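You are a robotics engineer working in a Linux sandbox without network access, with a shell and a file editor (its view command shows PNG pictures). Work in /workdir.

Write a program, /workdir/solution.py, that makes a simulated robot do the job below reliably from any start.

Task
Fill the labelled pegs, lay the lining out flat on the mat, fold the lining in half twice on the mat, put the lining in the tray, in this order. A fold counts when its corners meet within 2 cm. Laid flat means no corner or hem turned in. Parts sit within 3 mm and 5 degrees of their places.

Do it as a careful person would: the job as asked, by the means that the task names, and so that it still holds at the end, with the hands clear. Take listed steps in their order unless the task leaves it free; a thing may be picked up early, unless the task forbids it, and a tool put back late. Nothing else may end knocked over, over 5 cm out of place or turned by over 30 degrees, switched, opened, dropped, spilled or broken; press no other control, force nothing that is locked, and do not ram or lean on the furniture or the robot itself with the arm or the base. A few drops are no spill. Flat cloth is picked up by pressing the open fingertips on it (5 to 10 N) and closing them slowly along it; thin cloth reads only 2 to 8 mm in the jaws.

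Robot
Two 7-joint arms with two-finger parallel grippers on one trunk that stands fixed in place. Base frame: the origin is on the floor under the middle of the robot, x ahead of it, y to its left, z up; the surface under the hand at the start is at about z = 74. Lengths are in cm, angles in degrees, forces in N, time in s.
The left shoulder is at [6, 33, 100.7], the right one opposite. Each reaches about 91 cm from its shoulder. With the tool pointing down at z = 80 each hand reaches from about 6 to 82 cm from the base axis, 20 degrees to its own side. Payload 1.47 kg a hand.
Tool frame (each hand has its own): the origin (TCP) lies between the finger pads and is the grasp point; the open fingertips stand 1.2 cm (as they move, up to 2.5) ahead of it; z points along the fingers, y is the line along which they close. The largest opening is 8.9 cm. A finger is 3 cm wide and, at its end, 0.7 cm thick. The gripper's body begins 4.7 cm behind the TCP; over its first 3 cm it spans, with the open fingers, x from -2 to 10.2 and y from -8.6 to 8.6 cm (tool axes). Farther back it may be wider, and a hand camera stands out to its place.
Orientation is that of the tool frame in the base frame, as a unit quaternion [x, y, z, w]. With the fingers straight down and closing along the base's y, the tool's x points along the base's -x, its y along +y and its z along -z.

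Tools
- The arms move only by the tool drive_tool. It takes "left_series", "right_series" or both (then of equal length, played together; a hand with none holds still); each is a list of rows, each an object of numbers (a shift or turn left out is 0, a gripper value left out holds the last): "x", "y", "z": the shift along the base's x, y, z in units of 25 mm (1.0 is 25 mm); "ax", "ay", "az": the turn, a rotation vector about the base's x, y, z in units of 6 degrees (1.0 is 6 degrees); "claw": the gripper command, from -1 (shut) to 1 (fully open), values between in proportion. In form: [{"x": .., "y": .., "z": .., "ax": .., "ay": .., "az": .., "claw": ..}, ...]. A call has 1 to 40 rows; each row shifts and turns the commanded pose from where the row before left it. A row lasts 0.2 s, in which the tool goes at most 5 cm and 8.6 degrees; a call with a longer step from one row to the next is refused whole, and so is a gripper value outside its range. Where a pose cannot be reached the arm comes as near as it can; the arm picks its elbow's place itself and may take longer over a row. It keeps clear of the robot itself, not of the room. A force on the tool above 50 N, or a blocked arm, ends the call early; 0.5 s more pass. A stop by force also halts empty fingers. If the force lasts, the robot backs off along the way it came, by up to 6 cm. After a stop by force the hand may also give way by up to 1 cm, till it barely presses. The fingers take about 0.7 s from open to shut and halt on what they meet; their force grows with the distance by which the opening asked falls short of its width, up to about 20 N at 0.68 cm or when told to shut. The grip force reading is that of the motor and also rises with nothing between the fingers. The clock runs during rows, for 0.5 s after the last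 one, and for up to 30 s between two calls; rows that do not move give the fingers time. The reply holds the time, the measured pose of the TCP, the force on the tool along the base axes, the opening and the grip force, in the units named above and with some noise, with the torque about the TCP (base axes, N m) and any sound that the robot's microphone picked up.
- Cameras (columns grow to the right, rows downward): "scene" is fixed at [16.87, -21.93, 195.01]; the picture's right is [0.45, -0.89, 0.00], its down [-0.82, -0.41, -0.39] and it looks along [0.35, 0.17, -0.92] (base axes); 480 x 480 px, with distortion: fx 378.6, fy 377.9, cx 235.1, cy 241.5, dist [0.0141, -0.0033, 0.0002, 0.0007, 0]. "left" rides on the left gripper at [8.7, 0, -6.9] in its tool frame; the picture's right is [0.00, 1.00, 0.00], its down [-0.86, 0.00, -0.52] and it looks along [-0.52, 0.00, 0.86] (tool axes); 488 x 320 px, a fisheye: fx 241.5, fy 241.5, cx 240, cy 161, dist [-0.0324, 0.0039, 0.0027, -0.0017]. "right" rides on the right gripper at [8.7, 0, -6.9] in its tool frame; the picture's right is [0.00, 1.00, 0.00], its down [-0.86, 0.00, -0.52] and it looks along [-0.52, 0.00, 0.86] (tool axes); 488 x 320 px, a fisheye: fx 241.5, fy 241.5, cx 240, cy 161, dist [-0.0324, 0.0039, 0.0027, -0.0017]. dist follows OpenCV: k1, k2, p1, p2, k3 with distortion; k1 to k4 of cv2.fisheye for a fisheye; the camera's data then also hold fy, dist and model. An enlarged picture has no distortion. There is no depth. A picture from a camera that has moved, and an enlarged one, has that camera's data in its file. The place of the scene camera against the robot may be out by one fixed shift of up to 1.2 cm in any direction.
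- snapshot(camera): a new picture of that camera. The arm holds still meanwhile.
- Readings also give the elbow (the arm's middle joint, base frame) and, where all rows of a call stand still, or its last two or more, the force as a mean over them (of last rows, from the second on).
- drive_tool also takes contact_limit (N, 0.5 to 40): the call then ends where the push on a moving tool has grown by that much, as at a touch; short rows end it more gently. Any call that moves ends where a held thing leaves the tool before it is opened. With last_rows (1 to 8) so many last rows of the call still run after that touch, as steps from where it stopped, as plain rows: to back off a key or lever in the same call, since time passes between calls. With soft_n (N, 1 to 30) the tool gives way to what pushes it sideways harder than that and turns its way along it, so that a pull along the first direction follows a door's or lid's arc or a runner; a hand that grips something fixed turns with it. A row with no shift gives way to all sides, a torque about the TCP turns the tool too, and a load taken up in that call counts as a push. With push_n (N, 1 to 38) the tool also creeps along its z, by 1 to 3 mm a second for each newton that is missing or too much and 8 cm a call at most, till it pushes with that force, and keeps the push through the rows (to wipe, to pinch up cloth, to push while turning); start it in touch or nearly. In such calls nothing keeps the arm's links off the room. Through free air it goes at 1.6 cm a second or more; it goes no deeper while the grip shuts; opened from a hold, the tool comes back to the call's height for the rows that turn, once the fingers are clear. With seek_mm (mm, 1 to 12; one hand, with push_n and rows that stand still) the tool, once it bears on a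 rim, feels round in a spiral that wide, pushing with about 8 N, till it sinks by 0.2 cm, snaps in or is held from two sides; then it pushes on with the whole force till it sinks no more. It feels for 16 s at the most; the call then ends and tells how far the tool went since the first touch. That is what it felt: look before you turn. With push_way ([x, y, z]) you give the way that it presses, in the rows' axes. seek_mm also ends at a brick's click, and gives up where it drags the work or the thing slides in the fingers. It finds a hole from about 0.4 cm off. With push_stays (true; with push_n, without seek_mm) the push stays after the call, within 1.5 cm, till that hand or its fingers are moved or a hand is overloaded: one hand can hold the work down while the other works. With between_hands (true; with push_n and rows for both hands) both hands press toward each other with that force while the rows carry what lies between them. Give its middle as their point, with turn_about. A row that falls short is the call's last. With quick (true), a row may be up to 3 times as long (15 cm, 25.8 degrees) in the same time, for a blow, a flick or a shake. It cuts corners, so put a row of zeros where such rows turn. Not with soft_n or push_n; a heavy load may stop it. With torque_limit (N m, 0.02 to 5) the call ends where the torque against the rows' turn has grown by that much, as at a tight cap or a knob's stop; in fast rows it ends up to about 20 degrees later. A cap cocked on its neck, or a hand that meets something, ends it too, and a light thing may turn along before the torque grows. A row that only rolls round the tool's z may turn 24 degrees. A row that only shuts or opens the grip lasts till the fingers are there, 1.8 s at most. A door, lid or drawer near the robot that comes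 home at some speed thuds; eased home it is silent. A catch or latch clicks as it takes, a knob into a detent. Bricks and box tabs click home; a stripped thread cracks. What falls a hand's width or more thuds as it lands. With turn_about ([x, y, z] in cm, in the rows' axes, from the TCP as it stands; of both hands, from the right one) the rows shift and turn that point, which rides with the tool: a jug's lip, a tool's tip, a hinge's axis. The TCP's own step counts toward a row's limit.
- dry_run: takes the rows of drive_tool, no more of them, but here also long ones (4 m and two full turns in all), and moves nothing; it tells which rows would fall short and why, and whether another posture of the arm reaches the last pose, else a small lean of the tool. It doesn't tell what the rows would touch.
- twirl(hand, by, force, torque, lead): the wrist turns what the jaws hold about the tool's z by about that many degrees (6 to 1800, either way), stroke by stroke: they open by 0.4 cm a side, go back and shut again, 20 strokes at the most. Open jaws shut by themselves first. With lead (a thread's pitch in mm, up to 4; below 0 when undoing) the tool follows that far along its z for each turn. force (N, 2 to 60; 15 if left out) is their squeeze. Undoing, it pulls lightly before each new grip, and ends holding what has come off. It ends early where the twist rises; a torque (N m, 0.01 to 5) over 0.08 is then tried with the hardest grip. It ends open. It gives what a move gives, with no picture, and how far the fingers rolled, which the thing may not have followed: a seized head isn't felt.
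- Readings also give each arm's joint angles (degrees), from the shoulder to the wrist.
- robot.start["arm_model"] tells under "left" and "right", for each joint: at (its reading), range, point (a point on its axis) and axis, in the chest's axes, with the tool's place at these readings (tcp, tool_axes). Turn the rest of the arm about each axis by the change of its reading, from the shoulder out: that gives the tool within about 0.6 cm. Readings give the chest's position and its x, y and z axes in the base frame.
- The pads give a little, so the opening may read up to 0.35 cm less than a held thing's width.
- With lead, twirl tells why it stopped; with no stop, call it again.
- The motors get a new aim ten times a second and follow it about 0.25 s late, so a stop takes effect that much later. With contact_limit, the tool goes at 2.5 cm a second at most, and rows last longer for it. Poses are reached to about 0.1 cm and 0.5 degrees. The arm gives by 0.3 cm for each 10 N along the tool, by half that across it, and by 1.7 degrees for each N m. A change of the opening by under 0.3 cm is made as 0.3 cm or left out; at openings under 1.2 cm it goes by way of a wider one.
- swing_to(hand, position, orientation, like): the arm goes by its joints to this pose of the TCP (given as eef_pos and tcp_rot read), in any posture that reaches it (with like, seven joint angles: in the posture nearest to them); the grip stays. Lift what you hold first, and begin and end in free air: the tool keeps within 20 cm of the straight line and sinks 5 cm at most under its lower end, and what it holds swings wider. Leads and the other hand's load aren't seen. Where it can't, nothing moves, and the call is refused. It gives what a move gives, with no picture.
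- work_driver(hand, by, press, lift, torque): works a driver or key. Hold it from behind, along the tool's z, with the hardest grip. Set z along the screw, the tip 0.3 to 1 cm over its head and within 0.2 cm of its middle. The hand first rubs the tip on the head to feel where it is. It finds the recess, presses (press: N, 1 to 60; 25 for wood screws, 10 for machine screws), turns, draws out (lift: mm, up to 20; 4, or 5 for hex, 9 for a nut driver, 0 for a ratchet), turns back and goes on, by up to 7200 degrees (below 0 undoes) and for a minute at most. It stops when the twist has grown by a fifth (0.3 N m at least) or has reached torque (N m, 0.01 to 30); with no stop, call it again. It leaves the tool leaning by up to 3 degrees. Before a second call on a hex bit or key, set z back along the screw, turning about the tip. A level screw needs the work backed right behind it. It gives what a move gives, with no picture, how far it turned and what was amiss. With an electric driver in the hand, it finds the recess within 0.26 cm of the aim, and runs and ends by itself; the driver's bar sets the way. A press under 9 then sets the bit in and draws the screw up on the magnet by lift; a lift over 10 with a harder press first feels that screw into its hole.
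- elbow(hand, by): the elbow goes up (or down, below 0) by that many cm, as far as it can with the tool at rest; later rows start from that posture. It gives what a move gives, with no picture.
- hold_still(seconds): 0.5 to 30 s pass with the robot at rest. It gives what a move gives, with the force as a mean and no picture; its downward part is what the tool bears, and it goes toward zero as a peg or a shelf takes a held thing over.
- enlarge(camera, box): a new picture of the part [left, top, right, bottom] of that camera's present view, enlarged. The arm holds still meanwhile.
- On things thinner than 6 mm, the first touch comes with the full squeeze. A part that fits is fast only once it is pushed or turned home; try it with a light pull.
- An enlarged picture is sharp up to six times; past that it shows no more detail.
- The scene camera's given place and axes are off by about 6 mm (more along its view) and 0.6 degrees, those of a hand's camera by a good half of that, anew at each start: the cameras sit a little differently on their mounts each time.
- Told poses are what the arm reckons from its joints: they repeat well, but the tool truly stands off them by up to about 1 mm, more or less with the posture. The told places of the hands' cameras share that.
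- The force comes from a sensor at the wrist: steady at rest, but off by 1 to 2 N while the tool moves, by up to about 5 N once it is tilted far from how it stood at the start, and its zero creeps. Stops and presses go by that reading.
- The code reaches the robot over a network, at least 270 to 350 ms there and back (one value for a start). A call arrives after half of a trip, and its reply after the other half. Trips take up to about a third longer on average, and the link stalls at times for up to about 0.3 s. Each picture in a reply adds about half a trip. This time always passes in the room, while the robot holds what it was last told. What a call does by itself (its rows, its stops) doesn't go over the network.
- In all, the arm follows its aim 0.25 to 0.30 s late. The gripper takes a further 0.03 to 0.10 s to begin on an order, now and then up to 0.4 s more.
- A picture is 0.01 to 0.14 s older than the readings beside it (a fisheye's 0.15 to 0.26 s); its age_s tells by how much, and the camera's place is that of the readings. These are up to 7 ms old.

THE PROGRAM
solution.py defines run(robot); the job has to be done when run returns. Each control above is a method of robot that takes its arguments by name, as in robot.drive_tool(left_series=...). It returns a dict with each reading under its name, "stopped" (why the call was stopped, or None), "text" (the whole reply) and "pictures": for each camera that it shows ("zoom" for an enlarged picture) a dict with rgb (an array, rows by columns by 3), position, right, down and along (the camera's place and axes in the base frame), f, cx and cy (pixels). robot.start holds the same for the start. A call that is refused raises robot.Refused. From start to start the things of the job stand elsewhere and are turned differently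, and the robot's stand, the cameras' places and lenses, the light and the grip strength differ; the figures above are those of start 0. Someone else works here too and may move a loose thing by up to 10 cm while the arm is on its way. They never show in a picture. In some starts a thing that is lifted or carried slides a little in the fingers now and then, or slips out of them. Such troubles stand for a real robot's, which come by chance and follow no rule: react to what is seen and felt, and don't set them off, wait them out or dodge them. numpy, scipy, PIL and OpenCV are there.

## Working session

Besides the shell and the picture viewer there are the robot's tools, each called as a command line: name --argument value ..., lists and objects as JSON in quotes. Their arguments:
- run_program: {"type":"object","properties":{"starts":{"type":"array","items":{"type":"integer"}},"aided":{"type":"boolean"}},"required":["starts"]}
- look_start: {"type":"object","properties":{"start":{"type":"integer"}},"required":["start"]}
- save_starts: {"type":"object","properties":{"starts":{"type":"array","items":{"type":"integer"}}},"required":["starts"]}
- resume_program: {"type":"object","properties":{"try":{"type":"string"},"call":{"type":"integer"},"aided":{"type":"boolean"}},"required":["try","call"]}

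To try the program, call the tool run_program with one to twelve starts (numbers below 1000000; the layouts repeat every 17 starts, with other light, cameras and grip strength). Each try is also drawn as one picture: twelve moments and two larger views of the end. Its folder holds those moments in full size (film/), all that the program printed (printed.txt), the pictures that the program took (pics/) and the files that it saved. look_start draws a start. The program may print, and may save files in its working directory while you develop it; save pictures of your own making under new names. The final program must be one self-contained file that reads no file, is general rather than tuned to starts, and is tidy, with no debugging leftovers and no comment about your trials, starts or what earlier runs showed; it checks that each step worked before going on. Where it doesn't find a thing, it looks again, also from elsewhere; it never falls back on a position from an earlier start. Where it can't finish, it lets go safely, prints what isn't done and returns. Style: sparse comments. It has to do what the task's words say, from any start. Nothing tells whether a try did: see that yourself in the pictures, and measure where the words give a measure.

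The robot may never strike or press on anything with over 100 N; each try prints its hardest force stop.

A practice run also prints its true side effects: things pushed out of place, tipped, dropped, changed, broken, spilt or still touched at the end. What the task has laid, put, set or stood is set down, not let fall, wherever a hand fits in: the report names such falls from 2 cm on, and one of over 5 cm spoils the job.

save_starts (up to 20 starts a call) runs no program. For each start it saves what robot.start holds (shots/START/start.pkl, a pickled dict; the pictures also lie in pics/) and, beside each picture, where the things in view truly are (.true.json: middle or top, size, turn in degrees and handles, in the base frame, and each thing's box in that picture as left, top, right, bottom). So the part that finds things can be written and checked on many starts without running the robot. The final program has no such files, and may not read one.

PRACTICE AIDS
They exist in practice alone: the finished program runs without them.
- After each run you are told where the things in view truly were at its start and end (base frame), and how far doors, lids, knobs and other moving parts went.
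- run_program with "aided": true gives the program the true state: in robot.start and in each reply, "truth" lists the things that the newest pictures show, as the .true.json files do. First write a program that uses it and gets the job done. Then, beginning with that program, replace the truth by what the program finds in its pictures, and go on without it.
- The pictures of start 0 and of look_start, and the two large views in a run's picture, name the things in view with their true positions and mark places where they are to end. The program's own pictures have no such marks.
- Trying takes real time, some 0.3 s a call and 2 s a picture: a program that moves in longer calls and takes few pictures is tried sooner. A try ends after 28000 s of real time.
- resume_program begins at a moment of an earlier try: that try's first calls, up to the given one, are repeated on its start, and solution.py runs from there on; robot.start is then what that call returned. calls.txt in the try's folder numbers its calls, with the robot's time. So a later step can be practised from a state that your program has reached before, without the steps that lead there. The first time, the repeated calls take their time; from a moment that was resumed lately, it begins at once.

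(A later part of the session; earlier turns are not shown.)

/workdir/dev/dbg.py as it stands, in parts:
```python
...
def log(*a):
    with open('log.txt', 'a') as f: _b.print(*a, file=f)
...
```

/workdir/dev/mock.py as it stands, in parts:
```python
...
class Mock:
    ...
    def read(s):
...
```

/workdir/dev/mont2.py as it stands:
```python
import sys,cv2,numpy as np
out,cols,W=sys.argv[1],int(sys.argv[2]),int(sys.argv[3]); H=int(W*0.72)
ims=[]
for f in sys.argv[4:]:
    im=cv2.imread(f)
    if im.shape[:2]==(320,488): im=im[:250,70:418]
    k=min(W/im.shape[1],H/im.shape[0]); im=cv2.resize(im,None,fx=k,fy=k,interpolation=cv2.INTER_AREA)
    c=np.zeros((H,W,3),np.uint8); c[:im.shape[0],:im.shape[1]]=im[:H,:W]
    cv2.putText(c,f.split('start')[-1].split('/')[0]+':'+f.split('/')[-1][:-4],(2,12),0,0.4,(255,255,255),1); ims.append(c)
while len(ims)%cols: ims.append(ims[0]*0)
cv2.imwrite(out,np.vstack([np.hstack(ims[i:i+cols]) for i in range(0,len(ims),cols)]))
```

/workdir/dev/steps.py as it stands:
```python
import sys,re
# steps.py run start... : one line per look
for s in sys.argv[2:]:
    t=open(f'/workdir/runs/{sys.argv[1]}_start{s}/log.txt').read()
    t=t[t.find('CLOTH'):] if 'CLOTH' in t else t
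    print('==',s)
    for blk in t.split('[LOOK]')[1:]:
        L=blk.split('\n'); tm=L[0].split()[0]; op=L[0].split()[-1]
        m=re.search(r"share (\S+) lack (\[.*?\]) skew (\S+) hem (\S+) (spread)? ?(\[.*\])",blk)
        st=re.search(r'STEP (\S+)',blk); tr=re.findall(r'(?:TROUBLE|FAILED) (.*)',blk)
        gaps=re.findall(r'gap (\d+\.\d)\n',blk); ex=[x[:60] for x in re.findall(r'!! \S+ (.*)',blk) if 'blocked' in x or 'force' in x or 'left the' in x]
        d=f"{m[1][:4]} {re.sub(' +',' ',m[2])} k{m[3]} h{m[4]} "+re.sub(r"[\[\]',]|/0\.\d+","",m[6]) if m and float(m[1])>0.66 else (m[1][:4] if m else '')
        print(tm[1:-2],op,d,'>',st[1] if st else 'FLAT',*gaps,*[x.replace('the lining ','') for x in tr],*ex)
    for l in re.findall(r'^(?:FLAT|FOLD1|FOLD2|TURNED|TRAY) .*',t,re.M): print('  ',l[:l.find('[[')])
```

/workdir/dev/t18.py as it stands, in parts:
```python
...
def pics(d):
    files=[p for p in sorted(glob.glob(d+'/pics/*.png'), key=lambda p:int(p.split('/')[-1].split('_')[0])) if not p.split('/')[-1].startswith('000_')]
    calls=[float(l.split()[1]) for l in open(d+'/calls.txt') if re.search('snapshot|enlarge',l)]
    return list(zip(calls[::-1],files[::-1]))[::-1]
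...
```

```bash
cd /workdir; python3 dev/steps.py 077 91 92 93 94 95 96 97 98 99 100 101 104 | cut -c1-420
```

```text
== 91
234 0.25 0.27 > open 35.4
319 0.73 0.72 [12.9 -0.8 0.3 0.3] k4.7 h5.2 +0.6/84 -0.1/148 -1.9/88 -0.0/117 > align
339 0.81 0.78 [-0.9 9.8 1. 2.4] k8.0 h4.6 +0.5/86 -0.0/130 -1.5/94 +0.5/93 > widen
355 0.79 0.79 [0. 9.7 0.8 0.9] k5.4 h3.9 +0.4/88 -0.2/124 -1.9/83 +0.5/90 > turn
382 0.76 0.74 [ 1.7 8.8 -1.8 9.8] k-1.0 h3.0 -0.1/126 -1.7/86 -1.8/72 +0.3/96 > comb
431 0.83 0.80 [ 0.4 7.2 -0.6 7.7] k0.7 h0.7 +0.1/92 -1.0/99 -0.9/82 +0.2/93 > turn
457 0.8 0.77 [ 0. 10.7 0.1 7.4] k1.9 h0.5 -1.0/96 +0.5/91 +0.2/92 +0.1/91 > stretch
473 0.88 0.86 [1.5 0.5 0. 7.1] k-2.5 h2.0 -1.4/91 +0.3/85 +0.1/90 +0.1/92 > stretch
490 0.9 0.89 [1.1 0.8 0. 5.3] k-1.4 h1.9 -1.1/89 +0.3/89 +0.1/90 +0.1/91 > stretch
506 0.91 0.90 [0. 2.5 0.5 1.4] k-0.5 h2.1 -1.3/90 -0.5/89 +0.0/94 +0.1/87 > stretch
520 0.94 0.93 [1.6 0. 0.1 1.5] k-0.2 h2.1 -1.1/94 +0.5/84 +0.1/89 +0.1/88 > wipe
548 0.97 0.96 [0.1 2.3 0. 0.6] k-0.3 h0.8 +0.5/94 +0.5/86 +0.1/91 +0.1/91 > stretch
564 0.98 0.99 [0.7 0. 0.1 0.6] k-1.3 h0.4 +0.4/97 +0.4/86 +0.0/93 +0.0/91 > FLAT
   FLAT t 633.4 gaps [39.7, 39.0, 31.7, 32.4, 51.2, 50.3] open 0.98 top 75.0 
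   FOLD1 t 669.7 gaps [39.8, 38.4, 1.5, 0.3, 39.9, 38.3] open 0.51 top 75.5 
   FOLD2 t 771.2 gaps [0.6, 0.9, 0.5, 0.2, 0.6, 0.8] open 0.26 top 76.1 
   TRAY t 932.9 gaps [0.6, 0.5, 0.9, 0.3, 0.7, 0.5] open 0.26 top 76.4 
== 92
195 0.26 0.28 > open 45.4 28.2
296 0.81 0.83 [3.7 3.2 4.5 0. ] k-2.8 h2.4 +0.2/97 -0.6/82 +0.1/85 +0.2/90 > comb
343 0.77 0.79 [4.8 2.9 6.8 0.1] k-2.9 h2.9 +0.2/93 -0.1/84 +0.2/90 +0.1/94 > stretch
359 0.88 0.91 [0.1 0. 5.2 1.3] k0.7 h0.7 +0.8/80 +0.1/89 +0.1/88 +0.2/92 > stretch
375 0.95 0.93 [0.7 0. 3.5 1. ] k-3.4 h0.7 +0.7/82 +0.1/86 +0.2/96 +0.3/86 > stretch
391 0.92 0.91 [0.3 0. 3.5 1.8] k0.8 h0.9 +0.7/80 +0.1/87 +0.4/88 +0.2/90 > stretch
408 0.95 0.91 [1. 0. 3.4 1.5] k-3.5 h0.8 +0.8/80 +0.1/85 +0.2/93 +0.4/85 > turn
434 0.89 0.82 [-3.2 12.9 -3.2 8. ] k4.4 h0.5 +0.1/92 +0.5/97 +0.4/84 +0.0/91 > turn
469 0.95 0.91 [2. 1.7 0. 0.9] k-2.0 h1.7 -0.0/107 +0.5/85 +0.5/88 +0.1/89 > stretch
485 0.94 0.92 [4.8 0.4 0. 0.6] k-1.4 h0.4 +0.1/101 +0.3/89 +0.5/86 +0.1/89 > stretch
500 0.9 0.90 [5. 0.6 0. 1.2] k0.6 h0.8 +0.2/100 +0.3/89 -0.8/79 +0.1/88 > stretch
520 0.95 0.94 [3.9 0.7 0.4 0. ] k-3.8 h0.8 +0.7/95 +0.6/84 +0.7/81 +0.1/87 > stretch
535 0.92 0.91 [4.5 1.8 0.4 0. ] k0.6 h1.2 +0.5/91 +0.4/88 +0.6/82 +0.0/88 > comb
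585 0.83 0.82 [4.3 0.7 6.4 0. ] k-0.7 h0.9 +0.1/93 -0.0/83 +0.6/85 +0.0/88 > stretch
602 0.9 0.92 [1.9 0. 2. 0. ] k4.9 h0.7 +0.4/84 +0.7/87 -1.1/71 +0.1/89 > stretch
617 0.99 0.96 [0.1 0. 0.2 0.2] k-1.7 h0.5 +0.3/90 +0.5/82 +0.3/85 +0.2/84 > FLAT
   FLAT t 684.4 gaps [39.4, 39.1, 32.5, 32.3, 51.6, 50.3] open 0.99 top 75.0 
   FOLD1 t 720.7 gaps [39.7, 39.5, 0.3, 0.8, 39.8, 39.4] open 0.51 top 74.9 
   FOLD2 t 798.2 gaps [0.6, 0.8, 0.4, 0.5, 0.4, 0.8] open 0.26 top 76.6 
   TRAY t 978.3 gaps [0.7, 0.6, 0.2, 0.5, 0.5, 0.7] open 0.26 top 76.4 
== 93
229 0.26 0.27 > open is not in the fingers
293 0.13 0.14 > open 23.2
369 0.27 0.28 > open 36.6 31.9
481 0.52 0.51 > open 39.0 27.4
589 0.47 0.48 > open 37.2
676 0.25 0.23 > open 23.6 28.5
790 0.57 0.59 > open 37.1
880 0.32 0.30 > open 42.1 32.8
979 0.79 0.78 [6. 0.5 7.6 0. ] k-2.3 h3.2 -1.2/97 +0.4/87 +0.2/87 +0.4/98 > comb
1040 0.76 0.78 [7.3 0. 4.8 0. ] k-0.2 h1.5 -1.2/102 -1.6/69 +0.6/81 +0.5/91 > stretch
1056 0.94 0.90 [ 2.5 -0.2 1.9 0.8] k1.0 h0.8 -1.5/96 -1.0/82 +0.1/89 +0.6/92 > stretch
1071 0.92 0.92 [2.6 0. 0.8 1. ] k-0.2 h0.7 -1.3/100 -1.1/77 +0.1/92 +0.8/85 > stretch
1086 0.98 0.94 [1. 0. 0.8 1.1] k0.3 h0.6 -1.5/96 -0.1/94 +0.0/92 +0.8/86 > stretch
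1100 0.97 0.98 [0.5 0.1 0.5 0. ] k0.2 h0.3 -1.5/92 +0.1/93 +0.0/92 +0.7/86 > wipe
1127 1.0 0.96 [-0.1 0.7 0.4 0.8] k-0.3 h0.4 -1.6/95 +0.3/88 +0.0/92 +0.4/91 > 0
1292 0.99 1.00 [0.3 0. 0.2 0.6] k-1.2 h0.2 +0.6/93 +0.2/89 +0.1/93 +0.5/91 > FLAT
   FLAT t 1483.7 gaps [39.1, 38.5, 32.3, 31.7, 50.5, 50.0] open 1.0 top 75.0 
   FOLD1 t 1515.6 gaps [39.6, 38.2, 1.8, 2.0, 38.6, 39.3] open 0.51 top 75.8 
== 94
255 0.3 0.31 > open 37.1 37.6 24.5
395 0.44 0.44 > open 44.7 19.7
505 0.65 0.68 [1.3 6.4 4.6 7.1] k-1.5 h3.4 -0.5/93 -0.8/99 +0.3/86 -2.9/56 > comb
554 0.86 0.85 [-0.5 8.6 -4.4 7.7] k-0.6 h1.4 +0.2/94 -0.0/94 +0.1/103 +0.3/91 > turn
580 0.77 0.77 [0.4 8.2 0. 7.9] k2.2 h3.7 +0.1/87 +0.1/96 +0.5/89 +0.2/94 > stretch
595 0.92 0.91 [ 0.5 -0. 0.2 4.5] k-0.1 h1.7 -0.1/99 +0.1/90 +0.5/89 +0.2/93 > stretch
611 0.98 0.96 [ 0.3 -0.1 -0.1 1.2] k0.1 h0.8 -0.3/88 +0.1/90 +0.6/87 +0.3/90 > stretch
626 0.99 0.97 [ 1.3 -0.1 -0. 0.4] k0.3 h0.3 +0.1/92 +0.1/92 +0.5/88 +0.2/91 > stretch
641 0.99 0.98 [ 0.7 0. -0.3 0.6] k-0.0 h0.2 +0.1/92 +0.1/91 +0.6/88 +0.3/90 > FLAT
   FLAT t 712.8 gaps [38.8, 39.6, 32.1, 32.5, 50.7, 50.9] open 0.99 top 75.0 
   FOLD1 t 749.1 gaps [39.5, 39.7, 0.2, 0.6, 39.7, 39.5] open 0.52 top 74.9 
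   FOLD2 t 822.8 gaps [0.3, 0.9, 0.2, 0.5, 0.7, 0.4] open 0.25 top 76.0 
   TRAY t 985.3 gaps [0.2, 0.6, 0.3, 0.6, 0.7, 0.4] open 0.26 top 76.0 
== 95
219 0.24 0.24 > open 36.4 28.4
325 0.77 0.81 [4.9 0. 3.8 0.8] k0.0 h2.0 -0.3/95 +0.1/93 -0.2/119 -1.0/88 > comb is not in the fingers stopped in row 2 (left hand): the held thing left the tool; 
357 0.78 0.78 [4.2 0. 4.5 2.1] k-1.1 h2.4 +0.4/89 -0.3/90 -0.1/115 -0.9/96 > stretch
372 0.9 0.90 [3.7 1. 1.3 0. ] k1.6 h1.4 +0.4/88 +0.7/87 -0.1/128 -0.3/105 > stretch
389 0.87 0.86 [ 3. -0.1 1.9 1.1] k-1.8 h1.5 +0.4/88 +0.6/81 -0.1/130 +0.3/86 > stretch
405 0.94 0.95 [1.2 0.1 0.6 0. ] k-0.0 h0.8 +0.5/87 +0.5/91 -0.1/114 +0.0/89 > stretch
420 0.93 0.93 [2.1 0. 3.7 0.3] k-1.5 h0.3 +0.6/88 +0.3/94 +0.0/102 +0.1/88 > turn
454 0.82 0.78 [-3.2 13.4 -2.8 8.6] k4.4 h2.4 +0.5/89 +0.2/96 -0.2/75 +0.2/90 > turn
480 0.92 0.91 [0.9 6.5 0. 0.5] k-3.4 h1.6 +0.1/96 +0.2/87 +0.3/95 +0.1/91 > stretch
496 0.95 0.96 [0.8 0.1 0. 0.3] k-1.8 h1.0 -0.1/104 +0.2/85 +0.4/92 +0.1/91 > stretch
512 0.98 0.97 [2.4 0. 0. 0. ] k-1.9 h0.5 +0.1/98 +0.1/86 +0.4/91 +0.1/91 > stretch
527 1.0 0.99 [0.1 0.1 0.2 0. ] k-0.1 h0.2 +0.4/88 +0.1/90 +0.4/91 +0.1/92 > FLAT
   FLAT t 599.6 gaps [39.5, 39.7, 32.4, 32.2, 51.5, 50.7] open 1.0 top 74.7 
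   FOLD1 t 631.5 gaps [39.6, 39.7, 0.3, 0.5, 39.9, 39.4] open 0.53 top 74.9 
   FOLD2 t 712.0 gaps [0.8, 0.7, 0.3, 0.6, 0.7, 0.5] open 0.26 top 75.7 
   TRAY t 896.2 gaps [0.8, 1.1, 1.3, 0.5, 0.8, 1.1] open 0.26 top 76.3 
== 96
238 0.23 0.24 > open 32.5 30.4
344 0.58 0.60 > open 46.6 21.2
453 0.67 0.71 [1.7 8.5 0.4 7.7] k2.0 h3.1 -2.3/56 +0.5/96 -0.6/80 +0.6/88 > comb
507 0.71 0.68 [-1.2 9.8 -1. 14.4] k0.4 h3.0 +0.2/98 +0.3/91 -0.1/74 +0.0/95 > turn
541 0.72 0.73 [0. 7.1 6.3 6.1] k0.7 h2.1 +0.2/89 +0.7/92 +0.2/92 +0.1/97 > stretch
557 0.81 0.87 [0.3 0.7 1.6 2.1] k-6.4 h1.9 +0.2/90 -0.5/64 +0.4/91 -1.4/64 > stretch
574 0.92 0.91 [0.2 2.4 0. 2.2] k1.9 h0.7 +0.1/79 +0.1/89 +0.7/81 +0.2/91 > stretch
590 0.92 0.92 [0. 1.7 0.1 2.4] k-2.2 h0.7 +0.0/86 +0.2/82 +0.6/83 +0.2/87 > stretch
606 0.93 0.91 [0.3 2.4 0. 2.4] k1.3 h0.6 +0.1/83 +0.1/88 +0.7/81 +0.2/91 > comb
651 0.86 0.87 [2.2 0. 2.4 1.9] k-0.4 h0.9 +0.0/91 -0.4/90 -1.1/83 +0.1/91 > stretch
667 0.96 0.93 [ 0.3 1.8 -0.3 2.2] k1.3 h0.4 +0.1/87 +0.1/89 +0.5/84 +0.2/92 > stretch
682 0.95 0.93 [0.2 1.8 0. 2. ] k1.3 h0.3 +0.1/87 +0.2/90 +0.6/84 +0.2/91 > stretch
699 0.95 0.94 [0.2 1.7 0. 1.9] k1.1 h0.3 +0.1/87 +0.2/91 +0.5/86 +0.2/91 > stretch
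716 0.95 0.95 [0. 1.9 0.1 1.7] k0.5 h0.2 +0.1/87 +0.1/89 +0.7/83 +0.1/91 > turn
750 0.8 0.75 [-2.9 14.3 -1.7 7.6] k3.9 h3.0 +0.6/77 +0.5/86 -1.3/72 +0.4/89 > turn
785 0.88 0.86 [ 0.4 10.5 -0.4 0.7] k-0.8 h2.4 +0.3/90 +0.3/88 +0.1/92 +0.4/88 > stretch
802 0.89 0.87 [ 6.6 0.9 -0.1 0.6] k-4.9 h2.7 +0.4/90 -0.4/84 +0.1/91 +0.4/86 > stretch
818 1.0 0.98 [ 0.3 0.5 -0.1 0.3] k0.5 h0.3 +0.4/87 +0.1/92 +0.1/90 +0.3/89 > FLAT
   FLAT t 885.3 gaps [39.6, 39.6, 32.4, 32.6, 51.1, 51.3] open 1.0 top 74.8 
   FOLD1 t 916.9 gaps [39.5, 39.6, 0.1, 0.2, 39.6, 39.5] open 0.52 top 75.0 
   FOLD2 t 991.3 gaps [0.5, 0.9, 0.3, 0.2, 0.7, 0.7] open 0.26 top 76.1 
   TRAY t 1174.5 gaps [0.9, 0.9, 0.5, 1.1, 1.1, 1.2] open 0.26 top 76.0 
== 97
221 0.22 0.23 > open 46.4
305 0.52 0.49 > open is not in the fingers stopped in row 12 (right hand): the held thing left the tool
365 0.23 0.24 > open 31.1
435 0.71 0.73 [2.6 0.8 8.4 0.5] k-1.8 h3.7 -0.1/128 +0.4/101 -0.0/146 -0.1/167 > align
455 0.81 0.84 [0.7 0.5 6.6 1.2] k-3.5 h2.6 +0.3/91 +0.0/95 -0.1/123 -0.3/163 > comb
499 0.71 0.73 [5.2 1.3 9. 0.5] k-0.4 h2.1 +0.3/91 -0.5/88 -0.2/120 +0.4/93 > stretch
516 0.74 0.76 [0. 3.5 9.3 1. ] k2.3 h1.9 -0.9/79 +0.1/89 -0.2/107 +0.5/94 > stretch
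534 0.88 0.86 [0.8 0. 6.3 0.9] k-3.9 h2.4 +0.6/86 +0.1/88 -0.1/122 +0.6/86 > stretch
549 0.81 0.82 [ 0.6 0. 10.3 2. ] k-2.0 h1.0 +0.8/81 +0.1/91 +0.4/101 +0.4/89 > turn
581 0.75 0.70 [-6.1 16.3 -1.1 9.2] k4.7 h2.8 -0.1/95 -0.2/108 +0.4/94 +0.1/92 > turn
615 0.76 0.73 [ 5. 10.1 0. 2.7] k1.5 h3.9 -0.5/105 +0.6/87 +0.5/90 +0.1/90 > comb
659 0.8 0.81 [6.1 2.7 3.1 0. ] k-0.3 h2.6 +0.3/92 -0.4/127 +0.6/91 +0.1/90 > stretch
676 0.84 0.85 [0.6 0. 3.6 2.2] k5.4 h1.9 +0.6/85 -1.4/106 -2.5/55 +0.1/90 > stretch
692 1.0 0.95 [0.1 0.5 0. 0.7] k0.6 h0.6 +0.4/89 -1.8/95 +0.6/84 +0.1/89 > 1
767 0.99 0.95 [0.5 0.5 0. 0.8] k-0.5 h0.4 +0.4/89 -0.7/118 +0.5/87 +0.2/89 > turn
793 0.92 0.85 [-2.3 8.3 -2.2 8. ] k1.1 h0.4 +0.1/90 +0.4/90 +0.1/90 +0.1/93 > turn
825 0.89 0.86 [0.3 7.3 0. 1.2] k3.5 h3.7 +0.6/84 +0.2/90 +0.3/92 -1.0/90 > stretch
842 0.99 0.96 [0. 0.7 0.6 0.7] k-0.8 h0.5 +0.5/88 +0.1/88 +0.2/95 -0.8/89 > wipe
871 1.0 0.95 [-0. 1.5 0.4 0.9] k-0.1 h0.4 +0.6/87 +0.1/90 +0.3/92 -0.9/90 > stretch
886 1.0 0.96 [0. 0.9 0.8 0.8] k-0.4 h0.1 +0.5/89 +0.1/89 +0.2/92 -0.9/90 > 3
918 0.95 0.90 [0. 1.3 2.3 2.6] k-1.3 h1.1 +0.5/88 +0.1/90 +0.1/93 -0.6/77 > stretch
934 0.97 0.92 [0. 0.7 0.8 2. ] k-2.5 h1.3 +0.5/89 +0.2/87 +0.1/93 +0.6/78 > stretch
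949 0.98 0.97 [0. 0.1 0. 0.6] k0.9 h0.6 +0.5/86 +0.1/89 +0.3/88 +0.3/85 > FLAT
   FLAT t 1016.0 gaps [39.5, 39.1, 32.4, 32.2, 51.2, 50.6] open 0.98 top 75.2 
   FOLD1 t 1047.6 gaps [39.9, 39.3, 0.7, 0.2, 39.8, 39.4] open 0.52 top 75.1 
   FOLD2 t 1121.0 gaps [1.4, 1.0, 0.2, 0.3, 1.1, 1.3] open 0.26 top 76.0 
   TRAY t 1301.6 gaps [1.6, 1.2, 1.1, 0.4, 1.4, 1.6] open 0.25 top 76.1 
== 98
381 0.27 0.28 > open 38.0 28.2
488 0.86 0.84 [2.5 2.2 7.2 0. ] k-3.8 h0.9 -0.2/105 +0.1/91 +0.1/95 +0.2/92 > comb is not in the fingers
528 0.85 0.87 [4.5 0.4 6.7 0.1] k-2.4 h1.1 +0.2/97 +0.2/89 +0.0/90 +0.1/92 > stretch
543 0.98 0.96 [0. 0.3 0.4 1.1] k1.4 h0.5 +0.5/87 +0.0/90 +0.2/86 +0.1/93 > stretch
557 0.99 0.97 [0. 0.2 0.1 0.9] k-0.7 h0.4 +0.3/89 +0.0/87 +0.2/86 +0.2/89 > FLAT
   FLAT t 683.2 gaps [39.7, 39.5, 32.4, 32.6, 51.4, 51.1] open 1.0 top 74.7 
   FOLD1 t 713.5 gaps [39.6, 39.8, 0.2, 0.4, 39.9, 39.5] open 0.53 top 74.8 
   FOLD2 t 784.2 gaps [0.8, 1.0, 0.5, 0.3, 0.7, 0.9] open 0.26 top 75.7 
   TRAY t 961.2 gaps [0.8, 1.1, 0.4, 0.2, 1.0, 0.9] open 0.25 top 77.1 
== 99
210 0.23 0.25 > open 35.9 28.2
311 0.6 0.63 > open 45.2 is not in the fingers
419 0.26 0.27 > open 43.8 28.4
521 0.82 0.81 [4.1 2.7 2.3 0. ] k1.0 h2.6 -0.9/86 +0.1/96 -0.7/109 -0.6/109 > comb
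576 0.69 0.68 [11.6 3.2 5.1 -0. ] k-0.7 h3.1 +0.4/91 +0.2/86 -0.0/114 +0.5/89 > stretch
592 0.81 0.84 [ 2.4 10.9 0.9 0. ] k-3.1 h0.9 +0.7/79 +0.1/94 +0.6/95 +0.5/91 > stretch
608 0.86 0.91 [0.6 0.9 1.6 0. ] k-0.2 h3.6 +0.5/82 +0.5/88 -0.7/113 +0.6/90 > stretch
623 0.92 0.95 [1.4 1.3 0. 0.1] k3.0 h1.3 +0.6/83 +0.2/96 -1.1/103 +0.6/91 > stretch
640 0.93 0.93 [1.4 0.8 0.3 0. ] k-0.6 h0.9 +0.5/85 +0.4/87 -1.2/108 +0.6/88 > 2 is not in view stopped in row 5 (left hand): the force on the tool passed i
683 0.27 0.27 > open 44.8 30.7
797 0.42 0.40 > open 41.7 25.2
910 0.63 0.65 > widen
923 0.63 0.60 > open 42.7 19.6
1041 0.57 0.55 > open 43.2 is not in the fingers stopped in row 10 (left hand): the held thing left the tool;
1141 0.27 0.28 > open 43.5 22.5
1240 0.37 0.35 > open 41.4 30.7
1346 0.35 0.33 > open 32.2
1431 0.35 0.35 > open is not in the fingers
1458 0.36 0.36 > open 43.0 29.3
== 100
228 0.29 0.30 > open 44.4 26.5
339 0.72 0.73 [8.8 2.7 4.3 0. ] k1.4 h2.1 -1.0/76 +0.1/91 +0.1/90 +0.4/84 > comb
389 0.82 0.81 [6.3 1.7 5.1 0. ] k1.4 h0.9 +0.4/91 +0.1/97 -0.4/109 +0.2/90 > stretch
405 0.87 0.88 [4.5 0.1 0. 0.8] k-4.3 h1.4 +0.3/91 -1.8/63 +0.1/92 -0.9/76 > stretch
421 0.98 0.98 [-0.2 0.3 -0.3 0.5] k-0.9 h0.7 +0.4/91 +0.1/90 +0.2/92 +0.6/81 > FLAT
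   FLAT t 489.1 gaps [39.2, 39.7, 32.4, 32.5, 51.4, 50.7] open 0.98 top 74.8 
   FOLD1 t 520.0 gaps [39.4, 39.8, 0.5, 0.5, 39.9, 39.3] open 0.52 top 74.8 
   FOLD2 t 585.8 gaps [0.9, 1.2, 0.8, 0.2, 0.9, 1.1] open 0.26 top 76.1 
   TRAY t 766.3 gaps [0.8, 0.9, 0.6, 0.4, 0.6, 1.0] open 0.25 top 76.5 
== 101
206 0.24 0.25 > open 27.1 25.4
304 0.6 0.62 > open 43.7 20.6
405 0.71 0.67 [-0.1 10.1 1.6 9.4] k2.4 h2.0 -0.3/105 -0.0/107 -0.8/124 +0.1/94 > widen
419 0.75 0.72 [-2. 7.7 7.1 7.9] k1.5 h3.1 -0.3/105 -0.1/119 +0.6/78 +0.1/94 > comb
469 0.71 0.68 [-1.1 7.7 6.3 8.1] k0.0 h2.5 +0.4/92 -0.4/91 -13.8/12 +0.1/93 > turn
492 0.75 0.77 [0.8 9.5 0.1 4.7] k-1.1 h1.8 +0.7/90 -2.4/48 -0.5/110 +0.5/89 > stretch
510 0.82 0.85 [1.5 3.9 0.2 4.8] k-4.3 h1.8 +0.8/89 -0.6/74 +0.7/91 +0.5/90 > stretch
525 0.88 0.88 [0. 4.9 0.4 2.1] k4.7 h0.5 -1.1/82 +0.1/97 -0.8/84 +0.4/91 > stretch
541 0.88 0.88 [0. 3.7 0.3 2.3] k-2.0 h1.2 +0.4/84 +0.2/85 +0.6/88 +0.5/82 > comb
596 0.76 0.79 [3.2 2. 5.5 1.1] k-0.9 h1.3 +0.3/90 -1.4/79 -0.2/123 +0.4/89 > stretch
613 0.9 0.89 [1.8 3.1 0. 1.8] k1.9 h0.7 +0.4/88 -0.6/90 +0.4/87 +0.4/88 > stretch
628 0.88 0.86 [0. 3.7 0.3 3.3] k-2.5 h1.0 +0.3/87 +0.3/86 +0.4/89 +0.5/78 > stretch
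643 0.91 0.89 [0. 3.8 0.1 2.4] k3.0 h0.7 +0.4/84 +0.3/95 +0.5/85 +0.2/88 > turn
671 0.77 0.72 [-3. 16.3 -1.1 7.8] k5.9 h4.6 +0.3/94 +0.5/86 -0.4/62 +0.2/92 > turn
700 0.83 0.81 [ 0.2 13.9 0. 0.8] k-0.8 h2.9 +0.3/88 +0.1/82 +0.2/95 +0.2/94 > stretch
718 0.88 0.88 [6.3 0.5 0. 0.6] k-4.2 h3.3 +0.3/90 -1.2/68 +0.3/91 +0.2/94 > stretch
734 0.99 0.97 [0. 0.3 0.4 0.9] k0.7 h0.3 +0.6/86 +0.4/86 +0.4/89 +0.3/94 > FLAT
   FLAT t 805.0 gaps [39.4, 39.1, 32.1, 32.2, 50.5, 51.0] open 0.99 top 74.6 
   FOLD1 t 836.8 gaps [39.4, 39.3, 0.5, 0.2, 39.3, 39.4] open 0.51 top 74.9 
   FOLD2 t 911.5 gaps [0.4, 0.4, 0.3, 0.2, 0.4, 0.5] open 0.26 top 76.0 
   TRAY t 1084.7 gaps [0.6, 0.2, 0.7, 0.4, 0.7, 0.6] open 0.26 top 76.2 
== 104
219 0.28 0.29 > open 42.4 27.5
322 0.45 0.41 > open is not in the fingers
347 0.45 0.42 > open 39.5 24.6
455 0.64 0.69 [5. 6.6 1.4 4.1] k-3.7 h2.1 -1.6/86 -1.2/90 -0.0/118 -1.4/84 > widen
471 0.67 0.71 [0. 6. 6.3 5.3] k-2.1 h2.6 -2.3/78 -0.0/147 +0.1/101 -1.8/78 > comb
527 0.89 0.87 [-4.5 10.1 -2.9 7.4] k-0.8 h0.7 +0.2/95 -0.1/118 +0.3/94 +0.5/98 > turn
553 0.93 0.91 [-0.3 5.5 0.2 0.9] k-0.7 h0.8 -0.1/121 +0.2/91 +0.4/95 +0.1/92 > stretch
568 0.97 0.94 [ 0.7 0.3 -0.1 1.3] k-0.8 h1.0 -0.1/122 +0.4/84 +0.4/90 +0.1/94 > stretch
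589 0.99 0.96 [ 0.5 0.5 -0.1 0.9] k-0.3 h0.5 -0.1/119 +0.4/86 +0.4/90 +0.1/94 > wipe
618 1.0 0.97 [-0.4 1. -0.2 0.5] k-0.1 h0.6 -0.1/121 +0.3/86 +0.5/88 +0.1/93 > 0
766 0.99 0.97 [0. 0.4 0.1 0.5] k0.3 h0.6 -0.4/125 +0.2/88 +0.5/88 +0.1/95 > turn
798 0.78 0.73 [-3.7 16.4 -4.9 8.5] k7.2 h4.6 +0.6/82 +0.5/90 -3.7/39 +0.3/89 > turn
829 0.82 0.81 [ 0. 14.2 0.1 1.2] k-2.8 h2.7 +0.4/90 +0.4/90 +0.0/96 +0.2/88 > stretch
851 0.83 0.81 [ 0. 14.4 0.3 0.6] k-2.5 h2.8 +0.4/90 +0.3/88 +0.1/94 +0.3/88 > stretch
869 0.88 0.88 [5.6 0. 0.1 0.9] k-5.0 h2.4 +0.4/92 -1.0/75 +0.2/93 +0.3/87 > stretch
886 1.0 0.98 [ 0.2 -0.1 0.2 0.5] k-0.0 h0.2 +0.5/90 +0.2/90 +0.1/92 +0.2/89 > FLAT
   FLAT t 1309.8 gaps [39.3, 39.1, 31.7, 32.1, 51.1, 50.0] open 1.0 top 75.6 
   FOLD1 t 1342.2 gaps [39.5, 39.7, 0.6, 0.5, 39.8, 39.4] open 0.52 top 74.8 
   FOLD2 t 1415.4 gaps [0.8, 3.2, 3.3, 0.4, 0.5, 2.9] open 0.25 top 77.0 
   TRAY t 1591.5 gaps [0.5, 3.7, 3.5, 0.9, 0.5, 3.2] open 0.26 top 77.6 
```

```bash
cd /workdir; cat > dev/t20.py <<'EOF'
import re,glob,json,sys,numpy as np
for d in sorted(glob.glob('runs/%s_start*'%sys.argv[1]),key=lambda s:int(s.split('start')[1])):
    T=open(d+'/log.txt').read()
    out=[]
    for m in re.finditer(r'aslant (\S+) (\S+) \S+\n\[CLOSE\] t(\S+) \S+ +(\[\[.*\]\]) \S+\n  close (\d) (\S+) \[ *(\S+) +(\S+) *\] (None|\(.*\)) height (\S+)',T):
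        K=np.array(json.loads(m[4])); xy=np.array([float(m[7]),float(m[8])])
        j=np.linalg.norm(K[:,:2]-xy,axis=1).argmin()
        out.append(f"{'|'+str(int(float(m[3])))+' k'+m[5] if m[9].startswith('(2.4') else ''} z{K[j,2]-74.1:.1f} h{float(m[10]):.1f} b{m[6].split('/')[0][:3]}")
    print(d[-3:],' '.join(out))
EOF
python3 dev/t20.py 077; grep -A12 "STEP 2" runs/077_start99/log.txt | cut -c1-260
```

```text
t91 |574 k0 z0.0 h-0.3 b0.3 |583 k1 z0.0 h-0.2 b0.2 |598 k3 z0.4 h0.4 b0.1 |608 k2 z0.0 h0.2 b0.1
t92 |627 k0 z0.0 h0.0 b0.2 |636 k1 z0.1 h-0.4 b0.4 |651 k3 z0.6 h0.2 b0.3 |660 k2 z0.0 h-0.4 b0.2
t93 |1159 k0 z2.2 h1.1 b1.3  z2.0 h1.4 b1.3  z1.9 h1.6 b1.3  z1.8 h1.4 b1.3  z1.8 h1.9 b1.3 |1303 k0 z1.8 h1.9 b1.4  z1.8 h1.8 b1.4  z1.5 h1.7 b0.9  z1.3 h1.8 b0.8  z0.7 h2.0 b0.5 |1429 k1 z0.2 h-0.1 b0.1 |1444 k3 z-1.3 h-0.1 b0.6 |1453 k2 z0.9 h0.3 b0.3
t94 |651 k0 z0.0 h-0.2 b0.1 |660 k1 z0.0 h-0.2 b0.1 |675 k3 z0.1 h-0.2 b0.2 |682 k2 z0.0 h-0.5 b0.3
t95 |538 k0 z0.0 h-0.2 b0.3 |546 k1 z0.0 h-0.4 b0.1 |561 k3 z0.0 h0.1 b0.0 |569 k2 z0.0 h-0.2 b0.4
t96 |829 k0 z0.0 h-0.7 b0.2 |837 k1 z0.0 h0.1 b0.1 |852 k3 z0.0 h-0.2 b0.1 |861 k2 z0.1 h0.1 b0.1
t97 |731 k1 z0.0 h1.4 b1.2  z0.2 h1.7 b2.5 |915 k3 z0.0 h-0.6 b0.4 |960 k0 z0.0 h0.0 b0.4 |968 k1 z0.5 h0.3 b0.2 |983 k3 z0.0 h-0.5 b0.2 |991 k2 z0.0 h-0.1 b0.2
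t98 |568 k0 z0.0 h-0.1 b0.3 |577 k1 z0.4 h0.3 b0.2 |592 k3 z0.0 h-0.4 b0.2 |600 k2 z0.5 h0.5 b0.4  z0.5 h0.5 b0.1  z0.5 h0.4 b0.0
t99 
100 |432 k0 z0.0 h-0.6 b0.2 |440 k1 z0.0 h-0.1 b0.1 |456 k3 z0.3 h0.0 b0.5 |464 k2 z0.1 h0.3 b0.2
101 |744 k0 z0.0 h-0.3 b0.5 |752 k1 z0.0 h-0.0 b0.2 |767 k3 z0.0 h0.1 b0.2 |775 k2 z0.0 h0.1 b0.3
104 |649 k0 z2.2 h1.0 b0.2  z2.5 h0.9 b0.1  z2.4 h0.9 b0.0  z2.7 h2.4 b0.2  z2.8 h1.0 b0.3 |897 k0 z0.0 h-0.1 b0.4 |905 k1 z0.6 h0.6 b0.6  z0.6 h0.7 b0.3  z0.7 h0.8 b0.0  z0.6 h0.7 b0.1  z0.6 h0.6 b0.1 |1040 k3 z0.5 h0.6 b0.5  z0.4 h0.7 b0.2  z0.5 h0.5 b0.2  z0.4 h0.7 b0.0  z0.5 h0.5 b0.0 |1158 k2 z1.5 h0.7 b0.3  z1.8 h0.9 b0.3  z2.0 h1.1 b0.4  z1.6 h1.0 b0.2  z1.5 h1.1 b0.2
STEP 2 [[3.0, -14.5, 3.8, 124.8, 2.7, 85.5, -164.2], [35.4, 36.5, 5.3, 39.3, 8.0, 116.5, -137.3]]
[brushed] t660.8 r1053 l[ 56.9  23.7  76.6 315.9] F[-6.6 -7.   2.8] w0.0/16.8 r[ 34.    0.3  76.6 -44.7] F[5.4 5.7 4.4] w0.0/17.5 [[30.9,23.7,74.1],[29.1,-13.2,74.1],[55.7,-9.1,74.1],[57.4,24.7,74.1]] 0.81
   !! 663.8 stopped in row 5 (left hand): the force on the tool passed its limit at 61 N (the readings are from after the stop); the commanded pose is now the measured one
TROUBLE the lining is not in view
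[LOOK] t683.1 r1077  [[34.5,1.5,74.5],[38.4,-16.2,74.1],[53.4,-10.2,74.1],[38.7,-0.1,74.1]] 0.27
  share 0.276 lack [ 6.5 23.6  7.  19.9] skew -1.5 hem 4.3 spread ['-0.5/91/0.27', '-1.0/67/0.03', '-0.5/137/0.07', '-1.2/114/0.24'] 25
STEP open [[14.4, -14.1, -6.8, 124.1, 0.8, 85.8, -162.1], [39.7, 37.0, -4.5, 38.1, 13.5, 117.4, -139.3]]
corner {'tip': [34.6, 1.8], 'meet': [34.6, 1.8], 'inward': [-0.4, -0.9], 'crooked': 0.02, 'angle': 94.5, 'runs': [6.4, 4.0]} 15
[pinched] t703.8 r1101 l[ 31.1  -1.3  79.3 111.8] F[0.5 0.4 0.7] w0.24/20.6 [[33.5,0.8,77.0],[38.5,-16.2,74.1],[53.4,-10.2,74.1],[38.4,0.4,74.1]] 0.26
[trailed] t714.5 r1122 l[ 43.   46.3  82.  132.5] F[0.8 0.4 0.9] w0.24/21.5 [[43.2,48.4,77.3],[47.6,13.3,74.1],[38.9,6.0,74.1],[43.8,28.5,74.5]] 0.32
tail {'tip': [39.3, 4.3], 'meet': [39.3, 4.3], 'inward': [0.4, 0.9], 'crooked': 0.06, 'angle': 85.1, 'runs': [5.8, 8.4]} 8
[pinched] t735.6 r1156 r[  39.6    8.9   79.2 -164.4] F[-0.7 -0.3 -0.1] w0.21/18.2 [[43.2,48.4,77.3],[47.6,13.3,74.1],[38.4,7.5,74.1],[43.8,28.5,74.5]] 0.31
[taut] t742.8 r1170 l[ 30.   33.1 104.  132.9] F[ 0.7 -1.5  0.9] w0.24/21.2 r[  29.9  -12.2  104.  -137.4] F[-0.7  2.   0. ] w0.21/17.9 [[30.7,35.0,99.6],[29.9,2.4,82.3],[28.9,-14.1,98.6],[30.6,18.1,84.2]] 0.19
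```

```bash
cd /workdir; grep -E "^ *[0-9]+ +6[4-8][0-9]\." runs/077_start99/calls.txt | tr '\n' ';'; python3 - <<'EOF'
import sys,os; sys.path.insert(0,'dev')
from t18 import *
F=[p for t,p in pics('runs/077_start99') if 638<t<685]
print([(t,p[-13:]) for t,p in pics('runs/077_start99') if 638<t<685])
os.system('python3 dev/mont2.py tmp/m.png 3 520 '+' '.join(F))
EOF
ls runs/077_start99/film
```

```text
257 640.5 s drive_tool;258 640.8 s snapshot;259 641.4 s enlarge;260 650.6 s drive_tool;261 651.8 s drive_tool;262 653.7 s drive_tool;263 656.1 s drive_tool;264 660.8 s drive_tool;265 662.1 s drive_tool;266 663.8 s drive_tool;267 671.5 s drive_tool;268 671.8 s snapshot;269 676.2 s drive_tool;270 676.5 s snapshot;271 677.8 s drive_tool;272 683.1 s drive_tool;273 683.3 s snapshot;274 683.9 s enlarge;275 687.0 s drive_tool;[(640.8, '305_right.png'), (641.4, '/306_zoom.png'), (671.8, '/316_left.png'), (676.5, '/318_left.png'), (683.3, '321_right.png'), (683.9, '/322_zoom.png')]
00_0s.png
01_50s.png
02_88s.png
03_144s.png
04_236s.png
05_384s.png
06_531s.png
07_740s.png
08_916s.png
09_1132s.png
10_1327s.png
11_1584s.png
```

View /workdir/tmp/m.png

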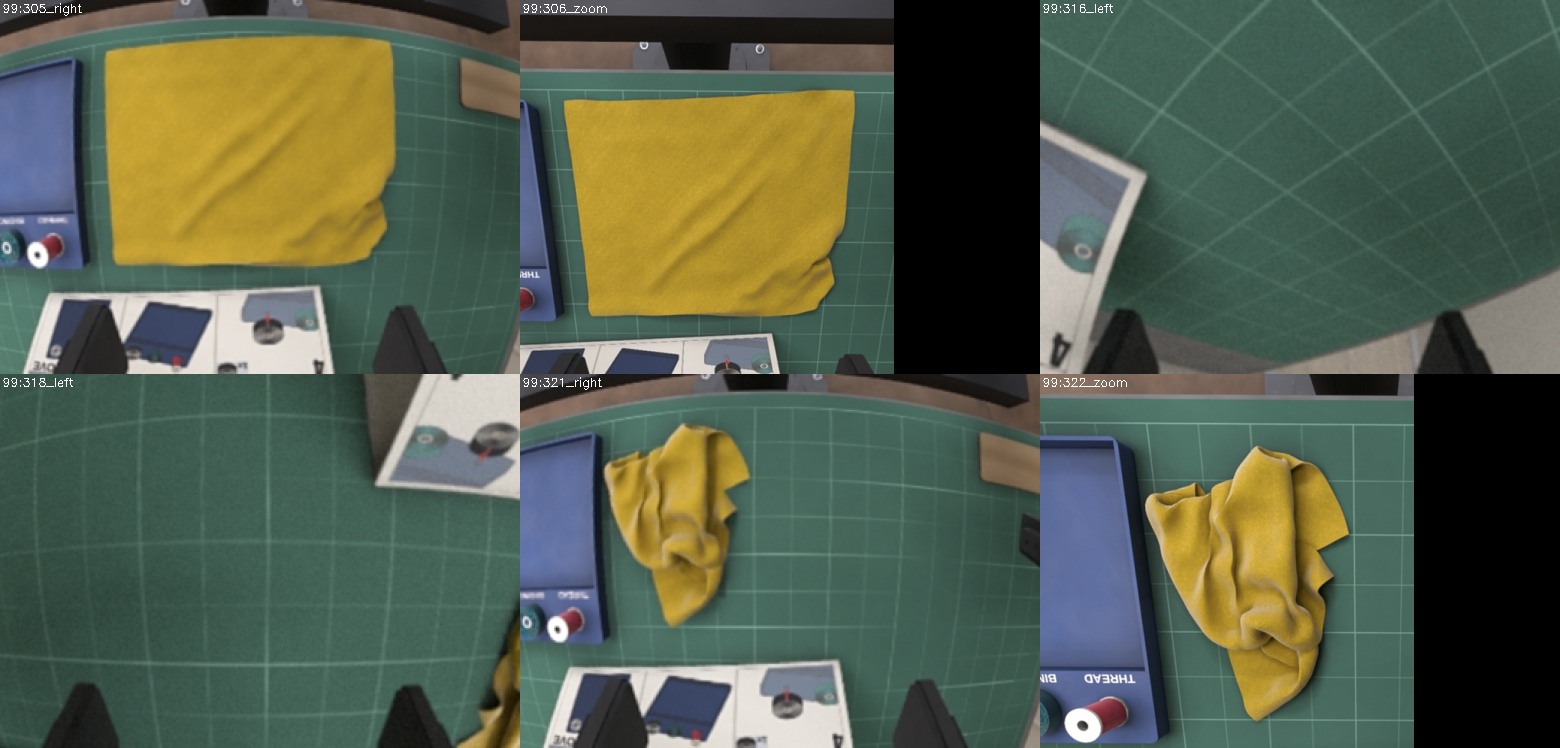

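```bash
cd /workdir; python3 - <<'EOF'
import sys,os; sys.path.insert(0,'dev')
from t18 import *
def sel(s,a,b): return [p for t,p in pics('runs/077_start%d'%s) if a<t<b]
F=sel(104,1145,1159)[-2:]+sel(104,1250,1300)[-4:-2]+sel(104,640,650)[-2:]+sel(93,1150,1160)[-2:]+sel(104,1415,1440)[:2]+sel(104,1570,1592)[-2:]
print(F)
os.system('python3 dev/mont2.py tmp/m.png 4 470 '+' '.join(F))
EOF
grep -A22 "t1158" runs/077_start104/log.txt | cut -c1-230 | grep -v aslant
```

```text
['runs/077_start104/pics/504_left.png', 'runs/077_start104/pics/506_left.png', 'runs/077_start104/pics/546_left.png', 'runs/077_start104/pics/548_left.png', 'runs/077_start104/pics/308_right.png', 'runs/077_start104/pics/310_right.png', 'runs/077_start93/pics/506_right.png', 'runs/077_start93/pics/508_right.png', 'runs/077_start104/pics/594_left.png', 'runs/077_start104/pics/596_left.png', 'runs/077_start104/pics/644_right.png', 'runs/077_start104/pics/646_right.png']
[CLOSE] t1158.4 r1435  [[24.4,13.0,74.6],[26.0,-26.3,74.1],[57.5,-26.1,74.8],[56.2,12.7,75.6]] 0.98
  close 2 0.33/98/0.05 [56.4 12.9] (2.4, 1.2) height 0.71
[stroked] t1168.2 r1442 l[ 54.8  11.1  76.8 319.3] F[-0.2  0.5 -0.3] w2.49/0.1 [[25.1,13.6,74.6],[26.0,-25.7,74.1],[58.2,-25.5,74.7],[57.5,14.1,75.3]] 1.0
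[uncurled] t1176.2 r1452 l[ 54.7  11.1  81.2 319.1] F[-0.1  0.4 -0.4] w2.99/0.0 [[26.1,14.6,74.6],[26.7,-24.8,74.1],[58.8,-24.8,74.7],[58.0,14.3,75.8]] 1.0
[CLOSE] t1189.1 r1460  [[26.1,14.6,74.6],[26.7,-24.8,74.1],[58.8,-24.8,74.7],[57.8,14.2,75.9]] 1.0
  close 2 0.34/98/0.08 [58.2 14.3] (3.4, 1.2) height 0.86
[stroked] t1198.8 r1467 l[ 56.   11.9  76.7 318.3] F[-0.6  0.5  0.1] w2.49/0.1 [[26.3,14.8,74.6],[26.7,-24.6,74.1],[58.9,-24.7,74.7],[58.6,14.8,75.3]] 1.0
[uncurled] t1206.1 r1476 l[ 55.9  11.9  81.1 318.4] F[-0.4  1.2 -1. ] w2.99/0.0 [[26.9,15.4,74.6],[27.1,-24.0,74.1],[59.3,-24.3,74.7],[58.5,14.7,76.1]] 1.0
[CLOSE] t1219.2 r1484  [[26.9,15.4,74.6],[27.1,-24.0,74.1],[59.3,-24.3,74.7],[58.4,14.7,76.1]] 1.0
  close 2 0.48/96/0.07 [59. 15.] (2.8, 1.4) height 1.05
[stroked] t1229.0 r1491 l[ 57.2  12.9  76.8 317.9] F[-0.2  0.5 -0.5] w2.49/0.0 [[27.2,15.7,74.6],[27.3,-23.7,74.1],[59.5,-24.0,74.7],[59.8,15.6,74.5]] 1.0
[uncurled] t1236.9 r1501 l[ 57.2  12.9  81.3 317.9] F[ 0.   0.8 -0.6] w2.99/0.0 [[27.8,16.3,74.6],[27.7,-23.1,74.1],[59.8,-23.6,74.7],[59.4,15.3,76.0]] 1.0
[CLOSE] t1249.8 r1509  [[27.8,16.3,74.6],[27.7,-23.1,74.1],[59.8,-23.6,74.7],[59.6,15.4,75.7]] 1.0
  close 2 0.27/97/0.05 [60.2 15.3] (4.2, 1.2) height 0.99
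[stroked] t1259.1 r1515 l[ 57.3  12.3  76.8 314.8] F[0.1 0.9 0. ] w2.49/0.1 [[27.8,16.3,74.6],[27.7,-23.1,74.1],[59.8,-23.6,74.7],[60.3,15.7,75.1]] 1.0
[uncurled] t1266.5 r1525 l[ 57.2  12.2  81.2 315. ] F[-0.3  0.9 -0.9] w2.96/0.0 [[28.4,16.7,74.6],[27.9,-22.6,74.1],[60.0,-23.5,74.7],[60.0,15.6,75.7]] 1.0
[CLOSE] t1279.2 r1533  [[28.4,16.7,74.6],[27.9,-22.6,74.1],[60.0,-23.5,74.7],[60.1,15.6,75.6]] 1.0
  close 2 0.28/94/0.04 [60.6 15.6] None height 1.05
edge [np.float64(44.01999999999994), np.float64(43.74999999999994)]
```

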